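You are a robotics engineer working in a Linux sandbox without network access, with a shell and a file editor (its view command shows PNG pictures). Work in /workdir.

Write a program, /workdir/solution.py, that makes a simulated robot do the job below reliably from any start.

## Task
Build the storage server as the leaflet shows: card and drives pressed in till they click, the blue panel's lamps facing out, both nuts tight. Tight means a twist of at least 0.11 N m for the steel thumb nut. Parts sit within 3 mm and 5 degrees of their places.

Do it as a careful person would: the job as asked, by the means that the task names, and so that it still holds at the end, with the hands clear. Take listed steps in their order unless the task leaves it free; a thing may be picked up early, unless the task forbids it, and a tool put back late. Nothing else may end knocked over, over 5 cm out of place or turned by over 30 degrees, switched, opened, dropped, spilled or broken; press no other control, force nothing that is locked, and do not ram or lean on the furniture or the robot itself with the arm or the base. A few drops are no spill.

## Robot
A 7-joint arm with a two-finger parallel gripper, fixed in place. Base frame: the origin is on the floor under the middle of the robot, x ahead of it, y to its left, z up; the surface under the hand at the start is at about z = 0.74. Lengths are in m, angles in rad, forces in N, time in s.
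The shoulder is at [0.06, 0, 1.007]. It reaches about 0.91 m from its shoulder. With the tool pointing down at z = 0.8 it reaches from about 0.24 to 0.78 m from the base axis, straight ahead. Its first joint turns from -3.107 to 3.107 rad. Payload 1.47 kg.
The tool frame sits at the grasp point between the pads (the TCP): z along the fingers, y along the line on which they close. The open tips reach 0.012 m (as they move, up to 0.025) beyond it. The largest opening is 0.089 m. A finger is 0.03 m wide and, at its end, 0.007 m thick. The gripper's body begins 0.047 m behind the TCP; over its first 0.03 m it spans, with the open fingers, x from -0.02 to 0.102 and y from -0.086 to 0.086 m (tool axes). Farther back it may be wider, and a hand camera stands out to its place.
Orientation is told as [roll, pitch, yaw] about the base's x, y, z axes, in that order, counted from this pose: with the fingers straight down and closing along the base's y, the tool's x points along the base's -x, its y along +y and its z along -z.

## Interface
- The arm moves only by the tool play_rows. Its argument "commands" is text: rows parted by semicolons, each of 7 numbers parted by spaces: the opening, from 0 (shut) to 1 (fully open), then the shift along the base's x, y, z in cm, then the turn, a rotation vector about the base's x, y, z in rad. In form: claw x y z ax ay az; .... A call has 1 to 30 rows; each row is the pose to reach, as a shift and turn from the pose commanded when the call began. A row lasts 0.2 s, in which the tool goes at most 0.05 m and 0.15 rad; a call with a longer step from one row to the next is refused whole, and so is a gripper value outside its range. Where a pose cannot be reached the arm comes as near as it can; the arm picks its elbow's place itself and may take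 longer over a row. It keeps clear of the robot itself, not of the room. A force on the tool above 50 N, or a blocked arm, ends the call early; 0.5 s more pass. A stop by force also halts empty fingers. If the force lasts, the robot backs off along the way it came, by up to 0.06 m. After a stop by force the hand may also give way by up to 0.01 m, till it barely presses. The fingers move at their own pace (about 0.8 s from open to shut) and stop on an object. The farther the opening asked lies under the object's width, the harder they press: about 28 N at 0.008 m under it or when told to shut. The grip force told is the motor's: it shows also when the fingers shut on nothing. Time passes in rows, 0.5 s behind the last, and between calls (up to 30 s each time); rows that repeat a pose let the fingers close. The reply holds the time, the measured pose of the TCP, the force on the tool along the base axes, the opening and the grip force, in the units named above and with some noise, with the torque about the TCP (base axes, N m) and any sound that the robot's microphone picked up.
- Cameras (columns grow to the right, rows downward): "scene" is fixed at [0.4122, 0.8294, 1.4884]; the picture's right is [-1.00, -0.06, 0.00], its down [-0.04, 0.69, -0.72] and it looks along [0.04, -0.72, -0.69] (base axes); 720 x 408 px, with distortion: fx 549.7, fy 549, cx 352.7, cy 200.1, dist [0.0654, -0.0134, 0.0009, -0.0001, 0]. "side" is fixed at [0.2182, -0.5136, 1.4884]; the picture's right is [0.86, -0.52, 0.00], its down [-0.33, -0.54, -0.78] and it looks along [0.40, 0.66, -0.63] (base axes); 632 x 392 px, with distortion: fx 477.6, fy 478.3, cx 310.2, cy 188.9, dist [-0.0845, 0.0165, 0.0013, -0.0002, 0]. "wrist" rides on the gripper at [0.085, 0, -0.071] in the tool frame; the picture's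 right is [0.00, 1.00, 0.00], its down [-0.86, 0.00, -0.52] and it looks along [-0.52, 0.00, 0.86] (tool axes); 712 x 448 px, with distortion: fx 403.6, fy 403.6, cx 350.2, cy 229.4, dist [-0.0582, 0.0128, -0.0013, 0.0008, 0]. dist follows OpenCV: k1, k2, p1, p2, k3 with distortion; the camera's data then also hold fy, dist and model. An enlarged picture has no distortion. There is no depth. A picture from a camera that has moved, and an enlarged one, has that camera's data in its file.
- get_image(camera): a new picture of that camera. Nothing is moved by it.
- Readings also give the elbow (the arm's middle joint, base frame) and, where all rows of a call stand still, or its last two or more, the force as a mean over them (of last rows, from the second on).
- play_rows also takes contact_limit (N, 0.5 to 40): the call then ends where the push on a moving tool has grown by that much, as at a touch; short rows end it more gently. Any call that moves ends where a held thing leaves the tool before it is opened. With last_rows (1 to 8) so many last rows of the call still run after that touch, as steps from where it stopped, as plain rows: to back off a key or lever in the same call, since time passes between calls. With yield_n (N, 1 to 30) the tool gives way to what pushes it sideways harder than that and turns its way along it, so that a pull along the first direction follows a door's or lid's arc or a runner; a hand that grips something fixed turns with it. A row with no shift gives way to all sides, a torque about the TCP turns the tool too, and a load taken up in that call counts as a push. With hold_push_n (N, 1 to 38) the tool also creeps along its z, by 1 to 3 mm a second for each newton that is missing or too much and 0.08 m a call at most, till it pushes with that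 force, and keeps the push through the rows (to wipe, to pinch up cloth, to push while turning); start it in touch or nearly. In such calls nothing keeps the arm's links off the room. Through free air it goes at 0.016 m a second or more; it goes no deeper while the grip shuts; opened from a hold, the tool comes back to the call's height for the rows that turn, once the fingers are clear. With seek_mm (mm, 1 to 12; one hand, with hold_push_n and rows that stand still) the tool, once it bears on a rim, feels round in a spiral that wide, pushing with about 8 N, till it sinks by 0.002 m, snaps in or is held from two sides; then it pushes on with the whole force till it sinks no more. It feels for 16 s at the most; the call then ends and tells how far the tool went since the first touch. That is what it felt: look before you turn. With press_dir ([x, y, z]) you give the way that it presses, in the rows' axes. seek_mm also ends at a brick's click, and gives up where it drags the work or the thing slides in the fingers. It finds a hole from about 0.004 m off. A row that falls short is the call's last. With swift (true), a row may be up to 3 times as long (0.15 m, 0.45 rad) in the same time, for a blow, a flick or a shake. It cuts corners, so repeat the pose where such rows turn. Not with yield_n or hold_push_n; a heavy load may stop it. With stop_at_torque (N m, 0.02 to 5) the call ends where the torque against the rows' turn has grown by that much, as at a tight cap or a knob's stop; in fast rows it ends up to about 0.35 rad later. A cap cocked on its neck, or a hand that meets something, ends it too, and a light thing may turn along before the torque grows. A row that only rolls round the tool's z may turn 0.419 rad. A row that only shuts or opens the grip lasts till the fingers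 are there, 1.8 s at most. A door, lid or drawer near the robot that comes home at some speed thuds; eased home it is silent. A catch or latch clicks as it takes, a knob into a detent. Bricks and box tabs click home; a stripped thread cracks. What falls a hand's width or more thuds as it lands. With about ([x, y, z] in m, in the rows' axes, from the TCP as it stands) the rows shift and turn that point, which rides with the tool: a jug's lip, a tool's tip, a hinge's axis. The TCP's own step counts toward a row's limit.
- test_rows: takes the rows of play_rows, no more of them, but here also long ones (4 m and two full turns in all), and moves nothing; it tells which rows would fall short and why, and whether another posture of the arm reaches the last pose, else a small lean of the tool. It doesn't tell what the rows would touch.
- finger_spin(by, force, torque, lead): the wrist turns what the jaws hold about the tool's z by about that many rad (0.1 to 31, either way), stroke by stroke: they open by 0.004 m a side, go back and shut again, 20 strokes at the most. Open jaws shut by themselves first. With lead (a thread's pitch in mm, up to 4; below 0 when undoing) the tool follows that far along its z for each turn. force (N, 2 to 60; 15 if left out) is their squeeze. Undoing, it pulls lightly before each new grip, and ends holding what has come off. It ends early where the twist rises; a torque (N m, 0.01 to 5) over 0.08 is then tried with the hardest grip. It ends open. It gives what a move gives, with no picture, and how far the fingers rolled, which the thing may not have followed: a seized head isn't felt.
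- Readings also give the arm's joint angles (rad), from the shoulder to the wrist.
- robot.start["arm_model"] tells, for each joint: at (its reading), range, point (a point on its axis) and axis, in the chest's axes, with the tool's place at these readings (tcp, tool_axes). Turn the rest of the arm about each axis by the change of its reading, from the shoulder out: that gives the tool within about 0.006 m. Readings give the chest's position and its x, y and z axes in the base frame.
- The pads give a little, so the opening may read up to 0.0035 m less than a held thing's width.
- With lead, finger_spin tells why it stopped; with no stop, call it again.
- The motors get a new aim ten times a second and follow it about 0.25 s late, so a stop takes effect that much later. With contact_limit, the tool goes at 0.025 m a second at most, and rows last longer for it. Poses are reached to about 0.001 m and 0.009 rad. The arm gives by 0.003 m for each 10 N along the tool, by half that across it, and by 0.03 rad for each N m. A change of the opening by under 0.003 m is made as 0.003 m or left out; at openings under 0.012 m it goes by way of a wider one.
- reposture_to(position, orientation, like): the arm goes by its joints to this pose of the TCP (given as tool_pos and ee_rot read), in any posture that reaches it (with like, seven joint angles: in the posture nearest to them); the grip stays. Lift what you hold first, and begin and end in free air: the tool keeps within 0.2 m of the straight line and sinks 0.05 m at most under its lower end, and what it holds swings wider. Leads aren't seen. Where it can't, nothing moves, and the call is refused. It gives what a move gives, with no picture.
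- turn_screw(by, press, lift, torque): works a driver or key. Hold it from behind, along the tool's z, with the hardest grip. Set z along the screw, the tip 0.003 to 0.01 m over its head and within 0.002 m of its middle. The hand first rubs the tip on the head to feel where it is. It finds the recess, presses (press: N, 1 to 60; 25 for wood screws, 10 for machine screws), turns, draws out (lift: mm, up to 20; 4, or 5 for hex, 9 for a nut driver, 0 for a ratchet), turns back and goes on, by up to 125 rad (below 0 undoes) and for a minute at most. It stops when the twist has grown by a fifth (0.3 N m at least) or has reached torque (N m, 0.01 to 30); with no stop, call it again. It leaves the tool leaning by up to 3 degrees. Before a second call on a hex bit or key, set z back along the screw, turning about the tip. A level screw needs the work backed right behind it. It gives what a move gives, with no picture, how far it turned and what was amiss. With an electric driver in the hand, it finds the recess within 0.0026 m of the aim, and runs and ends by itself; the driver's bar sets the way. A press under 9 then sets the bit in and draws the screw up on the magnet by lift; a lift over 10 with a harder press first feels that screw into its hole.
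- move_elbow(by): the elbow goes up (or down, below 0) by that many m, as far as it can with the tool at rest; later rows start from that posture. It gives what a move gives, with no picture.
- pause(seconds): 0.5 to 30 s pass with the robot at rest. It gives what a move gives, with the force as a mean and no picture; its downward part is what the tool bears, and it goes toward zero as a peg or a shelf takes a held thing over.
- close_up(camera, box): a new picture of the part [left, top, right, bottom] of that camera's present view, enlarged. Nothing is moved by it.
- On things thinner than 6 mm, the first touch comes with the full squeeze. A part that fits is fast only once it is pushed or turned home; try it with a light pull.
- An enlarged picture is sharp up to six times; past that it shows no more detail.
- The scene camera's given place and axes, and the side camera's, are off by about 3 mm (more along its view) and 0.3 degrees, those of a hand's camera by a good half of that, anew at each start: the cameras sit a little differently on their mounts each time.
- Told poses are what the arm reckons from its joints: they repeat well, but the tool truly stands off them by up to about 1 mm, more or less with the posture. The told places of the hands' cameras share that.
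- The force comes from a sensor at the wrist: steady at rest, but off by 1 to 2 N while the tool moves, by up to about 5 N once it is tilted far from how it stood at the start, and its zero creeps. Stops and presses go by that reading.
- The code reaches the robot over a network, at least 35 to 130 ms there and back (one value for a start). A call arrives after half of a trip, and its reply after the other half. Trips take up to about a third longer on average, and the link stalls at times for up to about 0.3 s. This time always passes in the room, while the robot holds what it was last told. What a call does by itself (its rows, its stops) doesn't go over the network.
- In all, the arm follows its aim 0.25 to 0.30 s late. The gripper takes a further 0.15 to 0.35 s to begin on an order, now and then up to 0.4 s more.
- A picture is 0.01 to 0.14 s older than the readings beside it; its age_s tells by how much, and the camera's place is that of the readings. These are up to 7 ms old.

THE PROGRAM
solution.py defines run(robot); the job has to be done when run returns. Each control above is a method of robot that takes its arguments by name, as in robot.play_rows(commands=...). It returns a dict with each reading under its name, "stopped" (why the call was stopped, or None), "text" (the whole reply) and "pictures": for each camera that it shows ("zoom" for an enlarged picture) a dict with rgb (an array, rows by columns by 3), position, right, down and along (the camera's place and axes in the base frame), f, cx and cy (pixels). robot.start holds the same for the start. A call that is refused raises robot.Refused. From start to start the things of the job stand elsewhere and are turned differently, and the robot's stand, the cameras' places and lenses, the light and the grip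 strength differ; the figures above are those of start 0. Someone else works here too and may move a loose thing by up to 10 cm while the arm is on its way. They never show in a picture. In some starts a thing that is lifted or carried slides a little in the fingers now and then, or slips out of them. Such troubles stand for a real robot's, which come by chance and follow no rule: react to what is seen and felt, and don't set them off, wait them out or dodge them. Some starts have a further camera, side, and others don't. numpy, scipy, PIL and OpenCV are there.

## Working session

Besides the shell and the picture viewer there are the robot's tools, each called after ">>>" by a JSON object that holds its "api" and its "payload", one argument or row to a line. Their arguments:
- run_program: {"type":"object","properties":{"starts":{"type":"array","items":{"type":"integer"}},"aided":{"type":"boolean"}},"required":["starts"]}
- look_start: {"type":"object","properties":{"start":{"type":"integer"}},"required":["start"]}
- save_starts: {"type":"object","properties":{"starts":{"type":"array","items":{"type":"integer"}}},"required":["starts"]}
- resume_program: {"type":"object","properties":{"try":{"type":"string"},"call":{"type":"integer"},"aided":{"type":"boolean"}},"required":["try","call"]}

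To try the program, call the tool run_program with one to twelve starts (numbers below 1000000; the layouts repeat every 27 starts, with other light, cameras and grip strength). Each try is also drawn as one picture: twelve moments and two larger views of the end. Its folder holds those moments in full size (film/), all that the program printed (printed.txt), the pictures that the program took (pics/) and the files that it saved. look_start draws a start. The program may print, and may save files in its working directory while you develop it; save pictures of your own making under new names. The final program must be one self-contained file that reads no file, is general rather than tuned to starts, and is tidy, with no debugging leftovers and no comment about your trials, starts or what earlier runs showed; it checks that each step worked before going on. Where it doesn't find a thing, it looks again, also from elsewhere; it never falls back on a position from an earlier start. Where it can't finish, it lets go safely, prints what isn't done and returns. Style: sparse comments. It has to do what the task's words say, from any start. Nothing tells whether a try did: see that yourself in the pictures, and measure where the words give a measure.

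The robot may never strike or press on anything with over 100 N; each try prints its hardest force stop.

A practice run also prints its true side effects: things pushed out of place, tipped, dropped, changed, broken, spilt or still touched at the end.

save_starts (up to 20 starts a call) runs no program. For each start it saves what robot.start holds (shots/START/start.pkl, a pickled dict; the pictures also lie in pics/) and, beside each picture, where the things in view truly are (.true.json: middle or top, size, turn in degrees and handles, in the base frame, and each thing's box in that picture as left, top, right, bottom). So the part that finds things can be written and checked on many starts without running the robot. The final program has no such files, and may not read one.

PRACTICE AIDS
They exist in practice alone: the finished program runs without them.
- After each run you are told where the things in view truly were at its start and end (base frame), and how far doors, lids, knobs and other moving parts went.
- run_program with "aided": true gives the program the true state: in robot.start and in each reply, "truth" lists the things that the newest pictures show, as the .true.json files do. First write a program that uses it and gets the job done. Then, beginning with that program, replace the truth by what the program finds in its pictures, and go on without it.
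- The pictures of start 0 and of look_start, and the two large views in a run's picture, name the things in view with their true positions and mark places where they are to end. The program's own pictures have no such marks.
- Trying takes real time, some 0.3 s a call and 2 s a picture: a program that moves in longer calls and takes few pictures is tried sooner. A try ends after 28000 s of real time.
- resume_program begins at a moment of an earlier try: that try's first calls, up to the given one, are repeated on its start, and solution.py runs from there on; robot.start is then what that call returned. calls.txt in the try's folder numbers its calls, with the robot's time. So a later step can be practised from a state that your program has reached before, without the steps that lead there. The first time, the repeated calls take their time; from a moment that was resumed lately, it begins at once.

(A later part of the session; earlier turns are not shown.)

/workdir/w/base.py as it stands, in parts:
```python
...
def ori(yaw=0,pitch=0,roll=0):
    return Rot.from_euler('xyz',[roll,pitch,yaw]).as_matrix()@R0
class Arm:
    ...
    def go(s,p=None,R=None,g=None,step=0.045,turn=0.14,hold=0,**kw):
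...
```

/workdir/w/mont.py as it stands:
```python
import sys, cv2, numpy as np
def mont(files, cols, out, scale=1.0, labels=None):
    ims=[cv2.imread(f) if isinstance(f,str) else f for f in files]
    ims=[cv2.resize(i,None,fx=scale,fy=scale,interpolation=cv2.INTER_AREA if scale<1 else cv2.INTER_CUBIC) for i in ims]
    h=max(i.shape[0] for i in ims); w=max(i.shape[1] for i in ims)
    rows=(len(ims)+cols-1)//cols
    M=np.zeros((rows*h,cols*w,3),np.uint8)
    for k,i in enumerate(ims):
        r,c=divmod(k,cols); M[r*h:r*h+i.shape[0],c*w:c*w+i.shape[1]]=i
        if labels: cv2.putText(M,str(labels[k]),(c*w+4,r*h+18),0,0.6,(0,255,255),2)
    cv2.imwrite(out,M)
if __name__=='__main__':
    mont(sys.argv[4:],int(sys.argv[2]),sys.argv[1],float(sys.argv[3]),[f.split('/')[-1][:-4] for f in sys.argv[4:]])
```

View /workdir/runs/003_start0/pics/002_wrist.png

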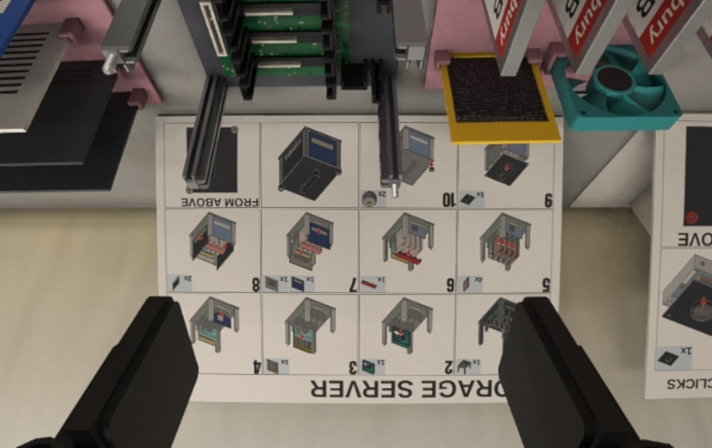

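```bash
cd /workdir; python3 w/mont.py w/m1.png 3 0.9 runs/003_start0/pics/*zoom.png
```

```text
(no output)
```

View /workdir/w/m1.png

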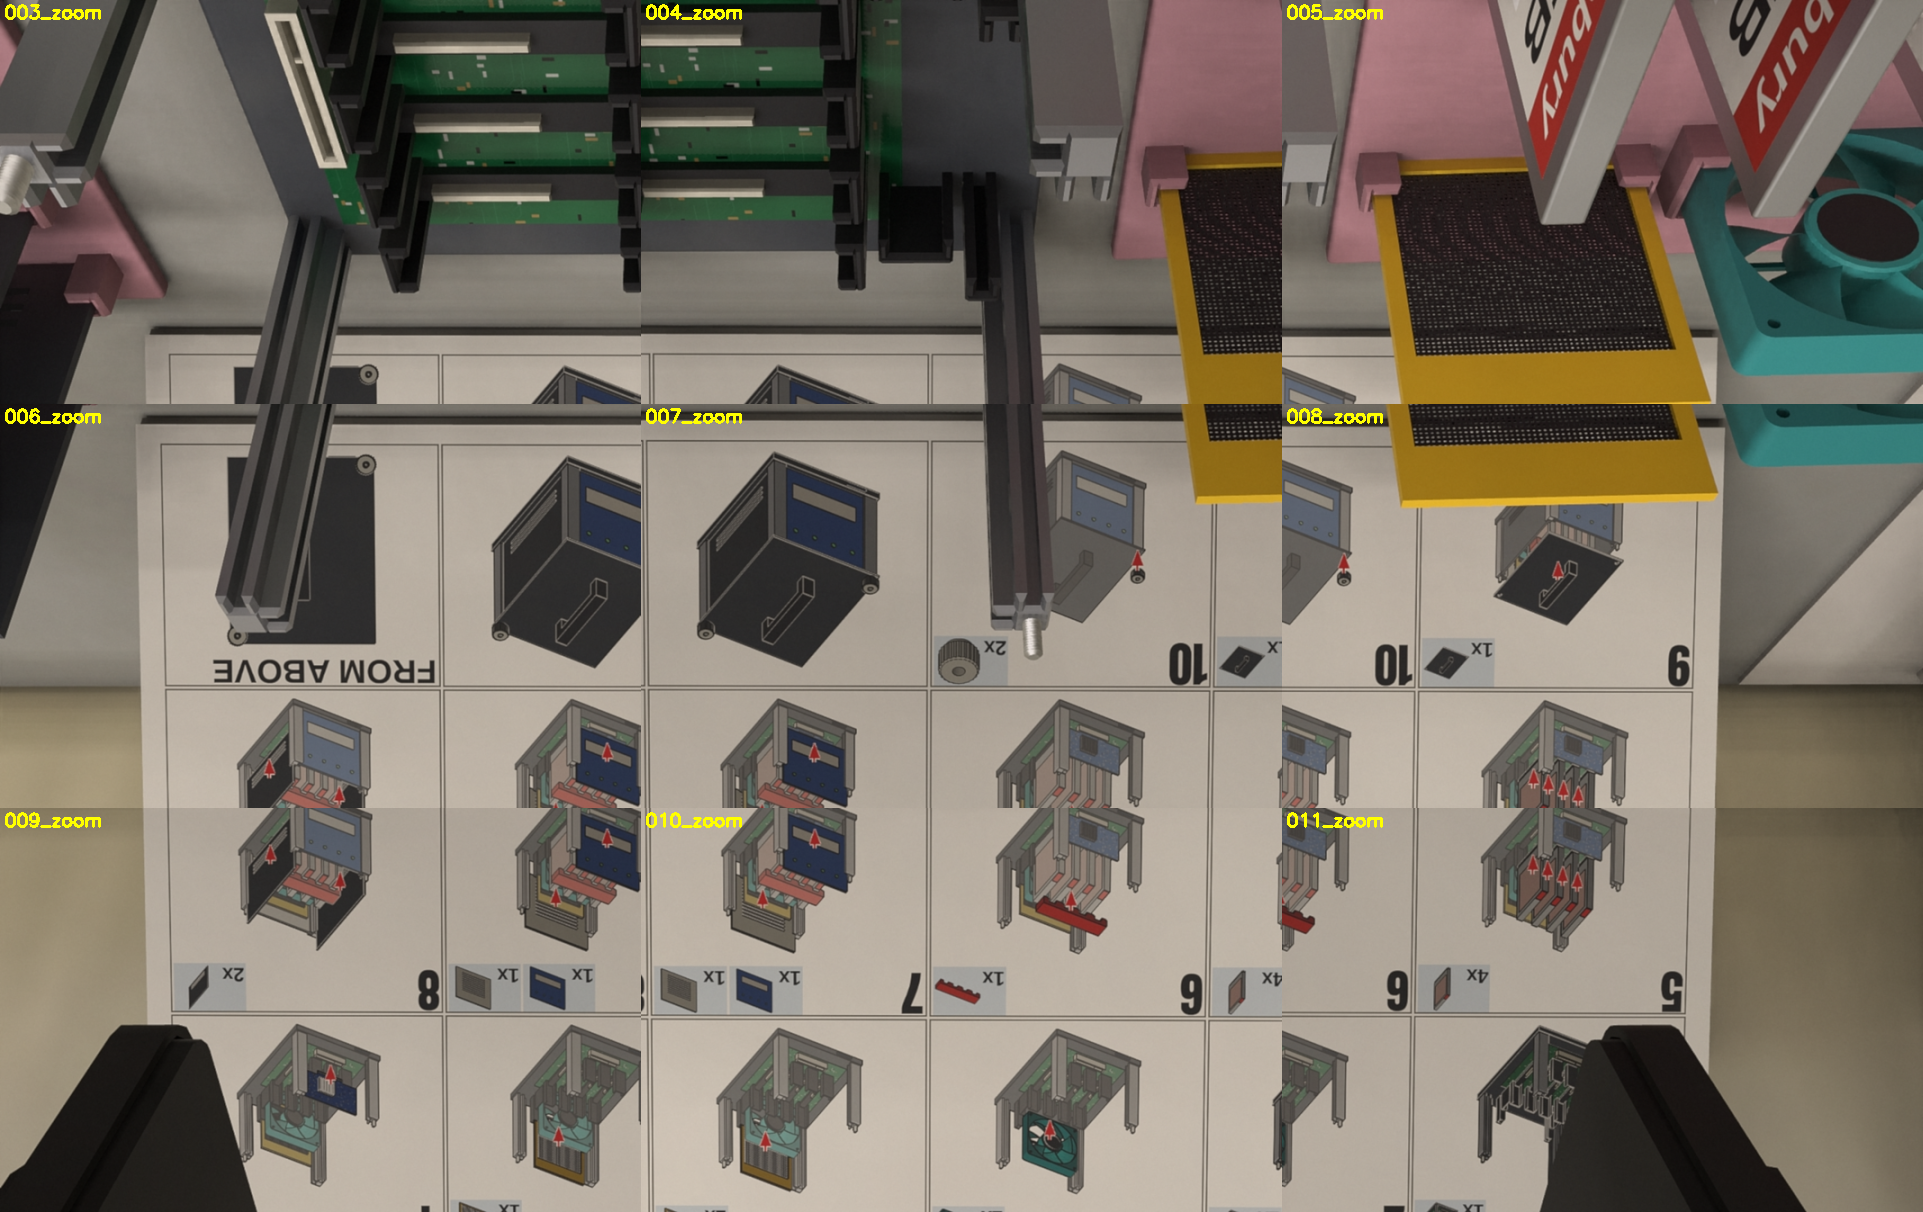

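```bash
cd /workdir; cat >> w/base.py <<'E'
def proj(pic,P):
    d=np.asarray(P,float)-pic['position']; z=d@pic['along']; x=d@pic['right']/z; y=d@pic['down']/z
    if 'dist' in pic:
        k1,k2,p1,p2,k3=pic['dist']; r2=x*x+y*y; s=1+k1*r2+k2*r2*r2
        x,y=x*s+2*p1*x*y+p2*(r2+2*x*x),y*s+p1*(r2+2*y*y)+2*p2*x*y
    return np.stack([pic['cx']+pic['f']*x,pic['cy']+pic.get('fy',pic['f'])*y],-1)
CAM=np.array([0.085,0,-0.071]); LOOK=np.array([-0.5157,0,0.8568])
E
cat w/base.py > solution.py; cat >> solution.py <<'E'
def run(robot):
    a=Arm(robot)
    r=a.go([0.72,0.2,1.12],ori(0,-0.40))
    print(r['text'])
    r=robot.get_image(camera='wrist')
    for y in range(3):
        for x in range(4):
            pass
E
```

```text
(no output)
```

>>> {"api": "run_program", "payload": {
  "starts": [0]
}}

```text
start 0: the program ran to its end; ended at 3 s after 2 calls; force stops 0; side effects: none; picture: runs/004_start0/film.png
truly, at the start (base frame, m): server frame middle [0.692, 0.154, 0.807], turned 0.0 degrees; server fan middle [0.722, 0.406, 0.788], turned -88.0 degrees; dust screen middle [0.725, 0.312, 0.796], turned -88.0 degrees; drive comb middle [0.348, 0.31, 0.748], turned -98.0 degrees; front panel middle [0.655, -0.074, 0.803], turned -89.0 degrees; vented panel middle [0.692, -0.074, 0.803], turned -89.0 degrees; side panel middle [0.729, -0.073, 0.803], turned -89.0 degrees; side panel middle [0.766, -0.073, 0.803], turned -89.0 degrees; server lid middle [0.533, -0.084, 0.754], turned 0.0 degrees; hard drive middle [0.621, 0.422, 0.798], turned -88.0 degrees; hard drive middle [0.623, 0.378, 0.798], turned -88.0 degrees; hard drive middle [0.624, 0.334, 0.798], turned -88.0 degrees; hard drive middle [0.626, 0.29, 0.798], turned -88.0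 degrees; controller card middle [0.53, 0.353, 0.777], turned -88.0 degrees; steel thumb nut middle [0.435, -0.051, 0.747], turned 114.0 degrees; steel thumb nut middle [0.5, 0.205, 0.747], turned -40.0 degrees
truly, at the end (base frame, m): server frame middle [0.692, 0.154, 0.807], turned 0.0 degrees; server fan middle [0.722, 0.406, 0.788], turned -88.0 degrees; dust screen middle [0.725, 0.312, 0.796], turned -88.0 degrees; drive comb middle [0.348, 0.31, 0.748], turned -98.0 degrees; front panel middle [0.655, -0.074, 0.803], turned -89.0 degrees; vented panel middle [0.692, -0.074, 0.803], turned -89.0 degrees; side panel middle [0.729, -0.073, 0.803], turned -89.0 degrees; side panel middle [0.766, -0.073, 0.803], turned -89.0 degrees; server lid middle [0.533, -0.084, 0.754], turned 0.0 degrees; hard drive middle [0.621, 0.422, 0.798], turned -88.0 degrees; hard drive middle [0.623, 0.378, 0.798], turned -88.0 degrees; hard drive middle [0.624, 0.334, 0.798], turned -88.0 degrees; hard drive middle [0.626, 0.29, 0.798], turned -88.0 degrees; controller card middle [0.53, 0.353, 0.777], turned -88.0 degrees; steel thumb nut middle [0.435, -0.051, 0.747], turned 114.0 degrees; steel thumb nut middle [0.5, 0.205, 0.747], turned -40.0 degrees
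clock: 2.6
tool_pos: [0.72, 0.2, 1.1203]
ee_rot: [-0.002, -0.396, 0.002]
force: [0.2, 0.1, -0.4]
moment: [-0.02, 0.0, 0.0]
width: 0.0889
grasp_force: 0.0
joint angles: [2.896, -0.735, -2.0, 1.009, -0.904, 1.414, -2.496]
elbow: [0.2779, -0.0049, 1.2101]
joints allow a turn about the tool's z of: [5.585, -0.524]
chest position: [0.0001, 0.0001, 1.0069]
chest axes: [[1.0, 0.0001, 0.0], [-0.0001, 1.0, 0.0], [0.0, 0.0, 1.0]]
```

View /workdir/runs/004_start0/pics/002_wrist.png

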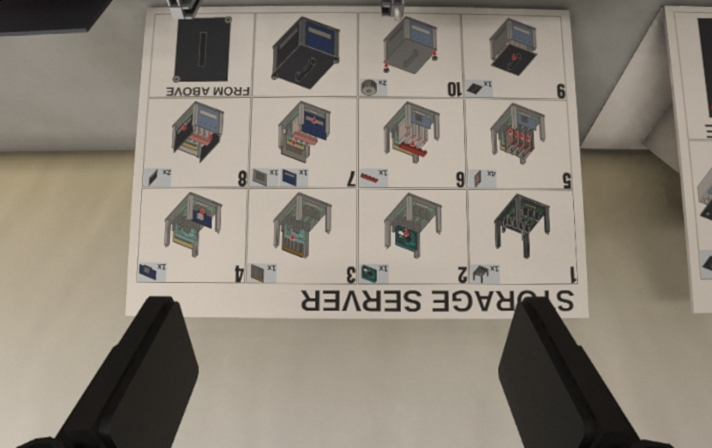

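```bash
cd /workdir; cat >> w/base.py <<'E'
def look(a,robot,P,dist,yaw,pitch,zoom=(),**kw):
    R=ori(yaw,pitch); p=np.array(P)-R@LOOK*dist-R@CAM
    r=a.go(p,R,hold=1,**kw)
    r=robot.get_image(camera='wrist'); pic=r['pictures']['wrist']
    print('look',np.round(p,3),r['tool_pos'],r['ee_rot'],r['joint angles'],r["joints allow a turn about the tool's z of"] if "joints allow a turn about the tool's z of" in r else '')
    for Q,z in zoom:
        u,v=proj(pic,Q); w,h=356/z,224/z
        u=np.clip(u,w,712-w); v=np.clip(v,h,448-h)
        robot.close_up(camera='wrist',box=[int(u-w),int(v-h),int(u+w),int(v+h)])
    return r
E
cat w/base.py > solution.py; cat >> solution.py <<'E'
def run(robot):
    a=Arm(robot)
    r=a.go([0.72,0.2,1.12],ori(0,-0.40))
    for v in (232,140,52):
        for u in (520,412,304,196):
            robot.close_up(camera='wrist',box=[u-70,v-44,u+70,v+44])
    F=np.array([0.692,0.154,0.76])
    a.go([0.62,0.154,1.1],ori(0,0))
    r=look(a,robot,F,0.32,0,0.45,[(F,1.6),(F+[0.03,0.04,0],4),(F+[-0.03,0.04,0],4),(F+[0.03,-0.04,0],4),(F+[-0.03,-0.04,0],4)])
    print(r['truth'])
    r=look(a,robot,F,0.32,0,0.0,[(F+[0,0,0.03],1.6)])
    r=look(a,robot,F,0.32,1.57,0.0,[(F+[0,0,0.03],1.6)])
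    r=look(a,robot,F,0.32,0,0.0,[])
    r=look(a,robot,F,0.32,-1.57,0.0,[(F+[0,0,0.03],1.6)])
E
```

```text
(no output)
```

>>> {"api": "run_program", "payload": {
  "starts": [0],
  "aided": true
}}

```text
start 0: the program crashed; ended at 6 s after 16 calls; force stops 0; side effects: none; picture: runs/005_start0/film.png
truly, at the start (base frame, m): server frame middle [0.692, 0.154, 0.807], turned 0.0 degrees; server fan middle [0.722, 0.406, 0.788], turned -88.0 degrees; dust screen middle [0.725, 0.312, 0.796], turned -88.0 degrees; drive comb middle [0.348, 0.31, 0.748], turned -98.0 degrees; front panel middle [0.655, -0.074, 0.803], turned -89.0 degrees; vented panel middle [0.692, -0.074, 0.803], turned -89.0 degrees; side panel middle [0.729, -0.073, 0.803], turned -89.0 degrees; side panel middle [0.766, -0.073, 0.803], turned -89.0 degrees; server lid middle [0.533, -0.084, 0.754], turned 0.0 degrees; hard drive middle [0.621, 0.422, 0.798], turned -88.0 degrees; hard drive middle [0.623, 0.378, 0.798], turned -88.0 degrees; hard drive middle [0.624, 0.334, 0.798], turned -88.0 degrees; hard drive middle [0.626, 0.29, 0.798], turned -88.0 degrees; controller card middle [0.53, 0.353, 0.777], turned -88.0 degrees; steel thumb nut middle [0.435, -0.051, 0.747], turned 114.0 degrees; steel thumb nut middle [0.5, 0.205, 0.747], turned -40.0 degrees
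truly, at the end (base frame, m): server frame middle [0.692, 0.154, 0.807], turned 0.0 degrees; server fan middle [0.722, 0.406, 0.788], turned -88.0 degrees; dust screen middle [0.725, 0.312, 0.796], turned -88.0 degrees; drive comb middle [0.348, 0.31, 0.748], turned -98.0 degrees; front panel middle [0.655, -0.074, 0.803], turned -89.0 degrees; vented panel middle [0.692, -0.074, 0.803], turned -89.0 degrees; side panel middle [0.729, -0.073, 0.803], turned -89.0 degrees; side panel middle [0.766, -0.073, 0.803], turned -89.0 degrees; server lid middle [0.533, -0.084, 0.754], turned 0.0 degrees; hard drive middle [0.621, 0.422, 0.798], turned -88.0 degrees; hard drive middle [0.623, 0.378, 0.798], turned -88.0 degrees; hard drive middle [0.624, 0.334, 0.798], turned -88.0 degrees; hard drive middle [0.626, 0.29, 0.798], turned -88.0 degrees; controller card middle [0.53, 0.353, 0.777], turned -88.0 degrees; steel thumb nut middle [0.435, -0.051, 0.747], turned 114.0 degrees; steel thumb nut middle [0.5, 0.205, 0.747], turned -40.0 degrees
Traceback (most recent call last):
  File "solution.py", line 50, in run
    r=look(a,robot,F,0.32,0,0.45,[(F,1.6),(F+[0.03,0.04,0],4),(F+[-0.03,0.04,0],4),(F+[0.03,-0.04,0],4),(F+[-0.03,-0.04,0],4)])
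  File "solution.py", line 36, in look
    print('look',np.round(p,3),r['tool_pos'],r['ee_rot'],r['joint angles'],r["joints allow a turn about the tool's z of"] if "joints allow a turn about the tool's z of" in r else '')
                               ~^^^^^^^^^^^^
KeyError: 'tool_pos'
```

```bash
cd /workdir; python3 - <<'E'
import sys,glob,cv2; sys.path.insert(0,'w')
from mont import mont
f=sorted(glob.glob('runs/005_start0/pics/*zoom.png'))[:12]
ims=[cv2.imread(x)[::-1,::-1][:,90:640] for x in f]
mont(ims[:6],3,'w/m1.png',1.2); mont(ims[6:],3,'w/m2.png',1.2)
E
python3 - <<'E'
s=open('/workdir/w/base.py').read()
s=s.replace("""    r=a.go(p,R,hold=1,**kw)
    r=robot.get_image(camera='wrist'); pic=r['pictures']['wrist']
""","""    r=a.go(p,R,hold=1,**kw)
    g=robot.get_image(camera='wrist'); pic=g['pictures']['wrist']
""").replace("""int(v+h)])
    return r""","""int(v+h)])
    return g""")
open('/workdir/w/base.py','w').write(s)
E
cat w/base.py > solution.py; cat >> solution.py <<'E'
def run(robot):
    a=Arm(robot)
    F=np.array([0.692,0.154,0.76])
    a.go([0.62,0.154,1.1],ori(0,0))
    r=look(a,robot,F,0.32,0,0.45,[(F,1.6),(F+[0.03,0.04,0],4),(F+[-0.03,0.04,0],4),(F+[0.03,-0.04,0],4),(F+[-0.03,-0.04,0],4)])
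    print(r['truth'])
    r=look(a,robot,F,0.32,0,0.0,[(F+[0,0,0.03],1.6)])
    r=look(a,robot,F,0.32,1.57,0.0,[(F+[0,0,0.03],1.6)])
    r=look(a,robot,F,0.32,0,0.0,[])
    r=look(a,robot,F,0.32,-1.57,0.0,[(F+[0,0,0.03],1.6)])
E
```

```text
(no output)
```

View /workdir/w/m1.png

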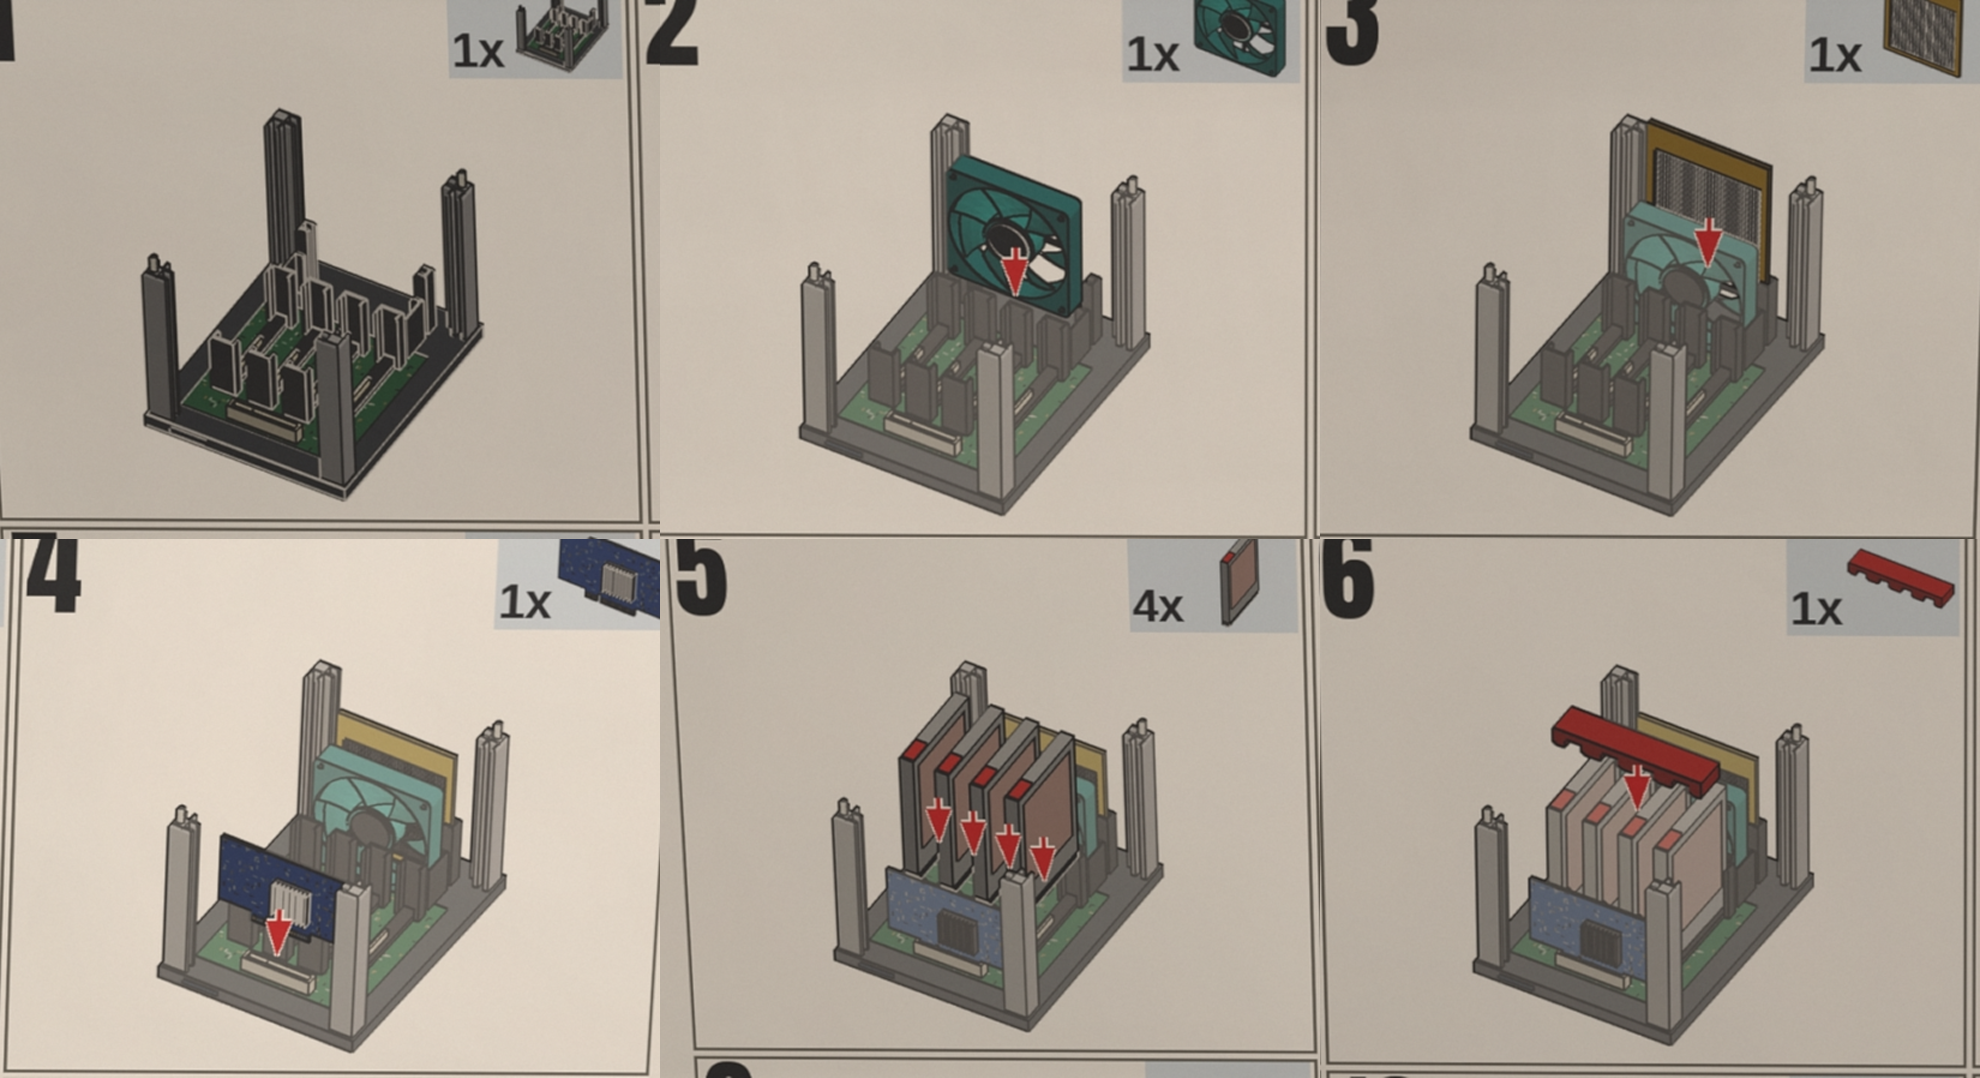

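View /workdir/w/m2.png

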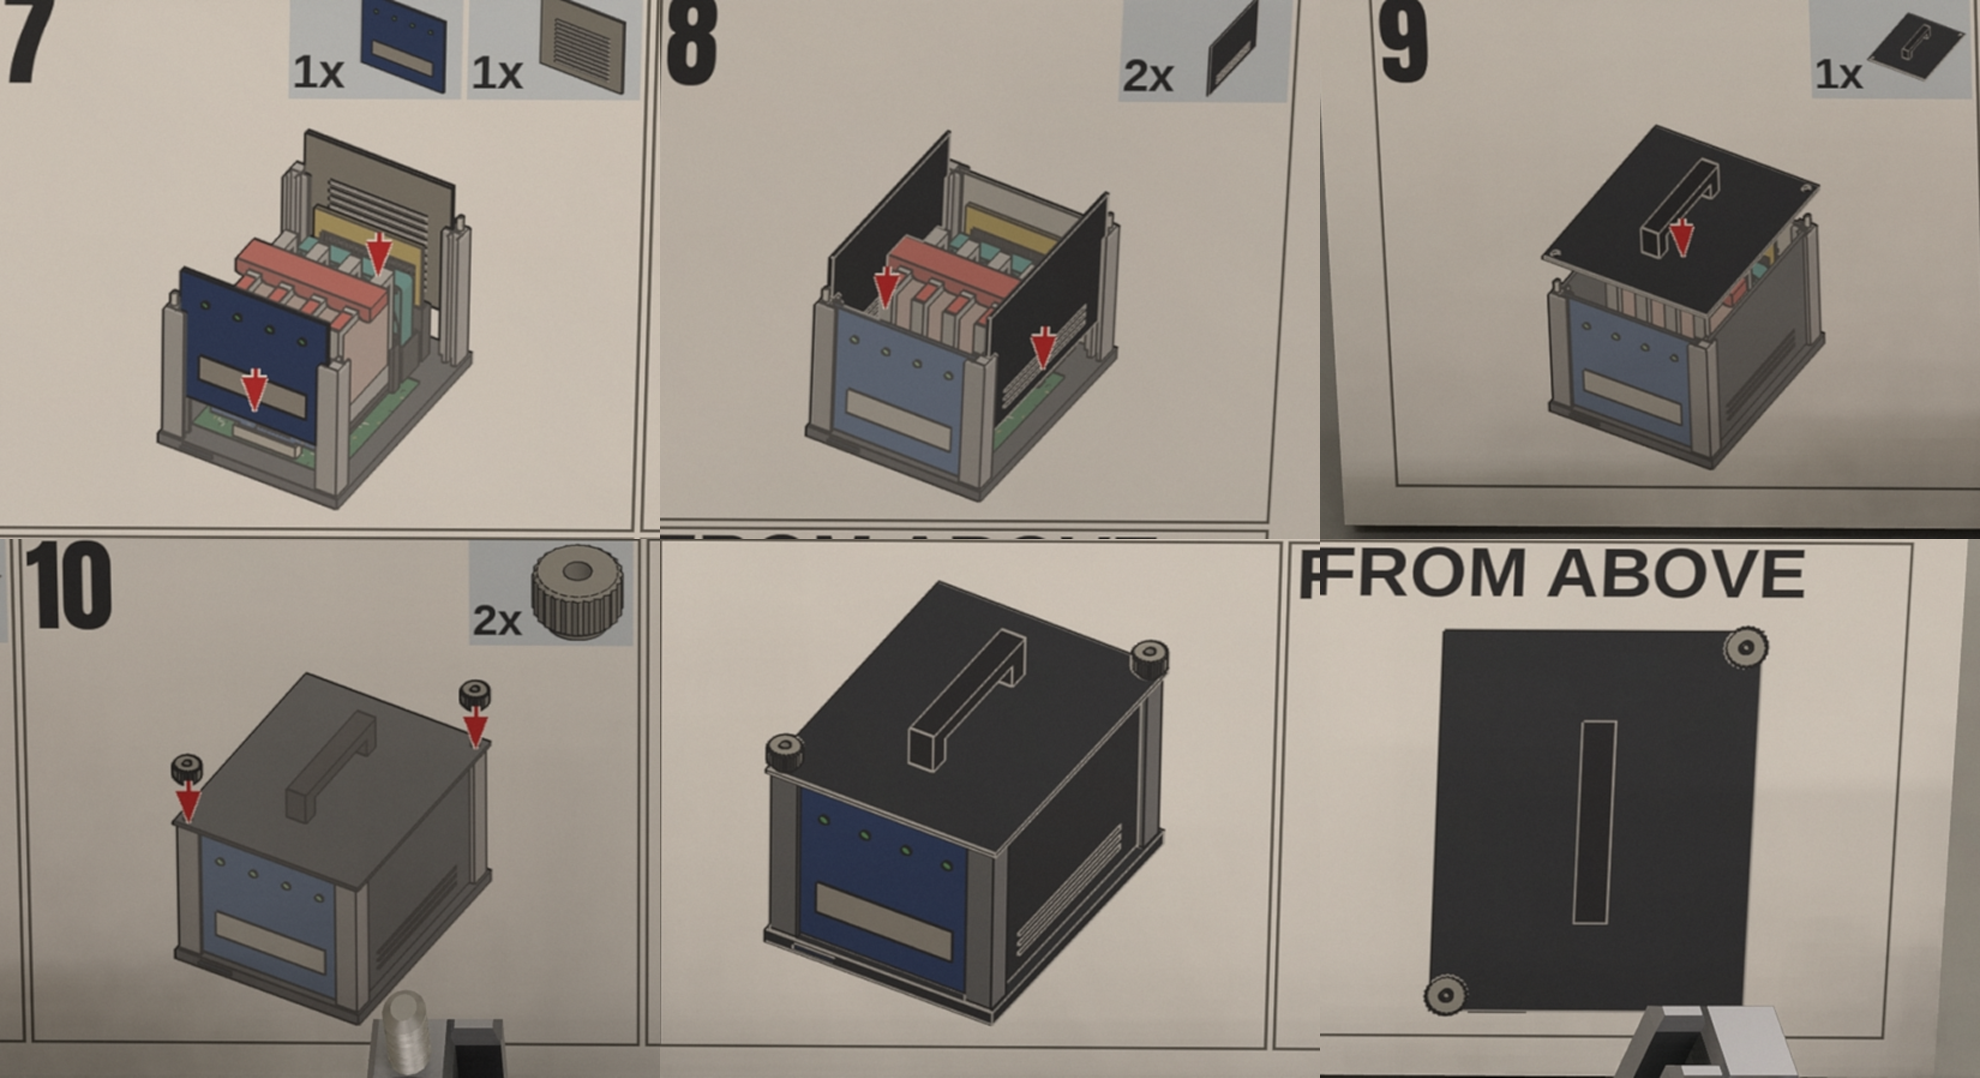

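>>> {"api": "run_program", "payload": {
  "starts": [0],
  "aided": true
}}

```text
start 0: the program ran to its end; ended at 16 s after 19 calls; force stops 0; side effects: none; picture: runs/006_start0/film.png
truly, at the start (base frame, m): server frame middle [0.692, 0.154, 0.807], turned 0.0 degrees; server fan middle [0.722, 0.406, 0.788], turned -88.0 degrees; dust screen middle [0.725, 0.312, 0.796], turned -88.0 degrees; drive comb middle [0.348, 0.31, 0.748], turned -98.0 degrees; front panel middle [0.655, -0.074, 0.803], turned -89.0 degrees; vented panel middle [0.692, -0.074, 0.803], turned -89.0 degrees; side panel middle [0.729, -0.073, 0.803], turned -89.0 degrees; side panel middle [0.766, -0.073, 0.803], turned -89.0 degrees; server lid middle [0.533, -0.084, 0.754], turned 0.0 degrees; hard drive middle [0.621, 0.422, 0.798], turned -88.0 degrees; hard drive middle [0.623, 0.378, 0.798], turned -88.0 degrees; hard drive middle [0.624, 0.334, 0.798], turned -88.0 degrees; hard drive middle [0.626, 0.29, 0.798], turned -88.0 degrees; controller card middle [0.53, 0.353, 0.777], turned -88.0 degrees; steel thumb nut middle [0.435, -0.051, 0.747], turned 114.0 degrees; steel thumb nut middle [0.5, 0.205, 0.747], turned -40.0 degrees
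truly, at the end (base frame, m): server frame middle [0.692, 0.154, 0.807], turned 0.0 degrees; server fan middle [0.722, 0.406, 0.788], turned -88.0 degrees; dust screen middle [0.725, 0.312, 0.796], turned -88.0 degrees; drive comb middle [0.348, 0.31, 0.748], turned -98.0 degrees; front panel middle [0.655, -0.074, 0.803], turned -89.0 degrees; vented panel middle [0.692, -0.074, 0.803], turned -89.0 degrees; side panel middle [0.729, -0.073, 0.803], turned -89.0 degrees; side panel middle [0.766, -0.073, 0.803], turned -89.0 degrees; server lid middle [0.533, -0.084, 0.754], turned 0.0 degrees; hard drive middle [0.621, 0.422, 0.798], turned -88.0 degrees; hard drive middle [0.623, 0.378, 0.798], turned -88.0 degrees; hard drive middle [0.624, 0.334, 0.798], turned -88.0 degrees; hard drive middle [0.626, 0.29, 0.798], turned -88.0 degrees; controller card middle [0.53, 0.353, 0.777], turned -88.0 degrees; steel thumb nut middle [0.435, -0.051, 0.747], turned 114.0 degrees; steel thumb nut middle [0.5, 0.205, 0.747], turned -40.0 degrees
 [0.08, 0.003, 0.096], 'yaw': -88.0, 'tilt': 0, 'foot_top_z': [0.748, 0.844]}, {'name': 'drive comb', 'centre': [0.348, 0.31, 0.748], 'size': [0.1, 0.022, 0.015], 'yaw': -98.0, 'tilt': 0, 'foot_top_z': [0.74, 0.755]}, {'name': 'front panel', 'centre': [0.655, -0.074, 0.803], 'size': [0.109, 0.003, 0.111], 'yaw': -89.0, 'tilt': 0, 'foot_top_z': [0.748, 0.859]}, {'name': 'vented panel', 'centre': [0.692, -0.074, 0.803], 'size': [0.109, 0.003, 0.111], 'yaw': -89.0, 'tilt': 0, 'foot_top_z': [0.748, 0.859]}, {'name': 'side panel', 'centre': [0.729, -0.073, 0.803], 'size': [0.145, 0.003, 0.111], 'yaw': -89.0, 'tilt': 0, 'foot_top_z': [0.748, 0.859]}, {'name': 'side panel', 'centre': [0.766, -0.073, 0.803], 'size': [0.145, 0.003, 0.111],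 'yaw': -89.0, 'tilt': 0, 'foot_top_z': [0.748, 0.859]}, {'name': 'server lid', 'centre': [0.533, -0.084, 0.754], 'size': [0.134, 0.17, 0.028], 'yaw': 0.0, 'tilt': 0, 'foot_top_z': [0.74, 0.768]}, {'name': 'hard drive', 'centre': [0.621, 0.422, 0.798], 'size': [0.009, 0.07, 0.1], 'yaw': -88.0, 'tilt': 0, 'foot_top_z': [0.748, 0.848]}, {'name': 'hard drive', 'centre': [0.623, 0.378, 0.798], 'size': [0.009, 0.07, 0.1], 'yaw': -88.0, 'tilt': 0, 'foot_top_z': [0.748, 0.848]}, {'name': 'hard drive', 'centre': [0.624, 0.334, 0.798], 'size': [0.009, 0.07, 0.1], 'yaw': -88.0, 'tilt': 0, 'foot_top_z': [0.748, 0.848]}, {'name': 'hard drive', 'centre': [0.626, 0.29, 0.798], 'size': [0.009, 0.07, 0.1], 'yaw': -88.0, 'tilt': 0, 'foot_top_z': [0.748, 0.848]}, {'name': 'controller card', 'centre': [0.53, 0.353, 0.777], 'size': [0.084, 0.008, 0.058], 'yaw': -88.0, 'tilt': 2, 'foot_top_z': [0.748, 0.806]}, {'name': 'steel thumb nut', 'centre': [0.435, -0.051, 0.747], 'size': [0.018, 0.018, 0.014], 'yaw': 114.0, 'tilt': 0, 'foot_top_z': [0.74, 0.754]}, {'name': 'steel thumb nut', 'centre': [0.5, 0.205, 0.747], 'size': [0.018, 0.018, 0.014], 'yaw': -40.0, 'tilt': 0, 'foot_top_z': [0.74, 0.754]}]
look [0.612 0.154 0.963] [0.5515, 0.1539, 1.0445] [-0.002, -0.307, 0.0] [2.094, -0.942, -1.201, 1.932, -1.121, 1.478, -2.108] [5.585, -1.047]
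look [0.692 0.074 0.963] [0.5959, 0.1093, 1.0444] [0.007, -0.307, 0.873] [2.354, -1.592, -0.881, 1.726, -1.494, 1.948, -3.061] [6.109, 0.0]
look [0.612 0.154 0.963] [0.516, 0.1887, 1.0454] [0.005, -0.307, -0.698] [2.548, -1.29, -1.023, 1.812, -1.447, 2.135, -1.201] [4.363, -1.745]
look [0.692 0.234 0.963] [0.5877, 0.2617, 1.0439] [0.003, -0.302, -2.136] [0.656, 0.958, -0.606, 0.4, 0.312, 2.087, -0.654] [3.665, -2.443]
```

```bash
cd /workdir; cut -c1-400 runs/006_start0/printed.txt; cat runs/006_start0/calls.txt; python3 w/mont.py w/m1.png 3 0.9 $(ls runs/006_start0/pics/*.png | grep -v 000_ | head -12)
```

```text
look [0.708 0.154 0.978] [0.6484, 0.1536, 1.0596] [0.003, 0.146, 0.0] [3.082, -1.03, -1.717, 0.503, -1.089, 2.1, -2.62] [5.585, -0.349]
[{'name': 'server frame', 'centre': [0.692, 0.154, 0.807], 'size': [0.134, 0.17, 0.135], 'yaw': 0.0, 'tilt': 0, 'foot_top_z': [0.74, 0.875]}, {'name': 'server fan', 'centre': [0.722, 0.406, 0.788], 'size': [0.08, 0.015, 0.08], 'yaw': -88.0, 'tilt': 0, 'foot_top_z': [0.748, 0.828]}, {'name': 'dust screen', 'centre': [0.725, 0.312, 0.796], 'size': [0.08, 0.003, 0.096], 'yaw': -88.0, 'tilt': 0, 'foot
look [0.612 0.154 0.963] [0.5515, 0.1539, 1.0445] [-0.002, -0.307, 0.0] [2.094, -0.942, -1.201, 1.932, -1.121, 1.478, -2.108] [5.585, -1.047]
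look [0.692 0.074 0.963] [0.5959, 0.1093, 1.0444] [0.007, -0.307, 0.873] [2.354, -1.592, -0.881, 1.726, -1.494, 1.948, -3.061] [6.109, 0.0]
look [0.612 0.154 0.963] [0.516, 0.1887, 1.0454] [0.005, -0.307, -0.698] [2.548, -1.29, -1.023, 1.812, -1.447, 2.135, -1.201] [4.363, -1.745]
look [0.692 0.234 0.963] [0.5877, 0.2617, 1.0439] [0.003, -0.302, -2.136] [0.656, 0.958, -0.606, 0.4, 0.312, 2.087, -0.654] [3.665, -2.443]
1 2.2 s play_rows
2 3.3 s play_rows
3 3.4 s get_image
4 3.5 s close_up
5 3.5 s close_up
6 3.6 s close_up
7 3.7 s close_up
8 3.8 s close_up
9 5.5 s play_rows
10 5.5 s get_image
11 5.6 s close_up
12 7.8 s play_rows
13 7.9 s get_image
14 8.0 s close_up
15 11.2 s play_rows
16 11.2 s get_image
17 16.2 s play_rows
18 16.3 s get_image
19 16.3 s close_up
```

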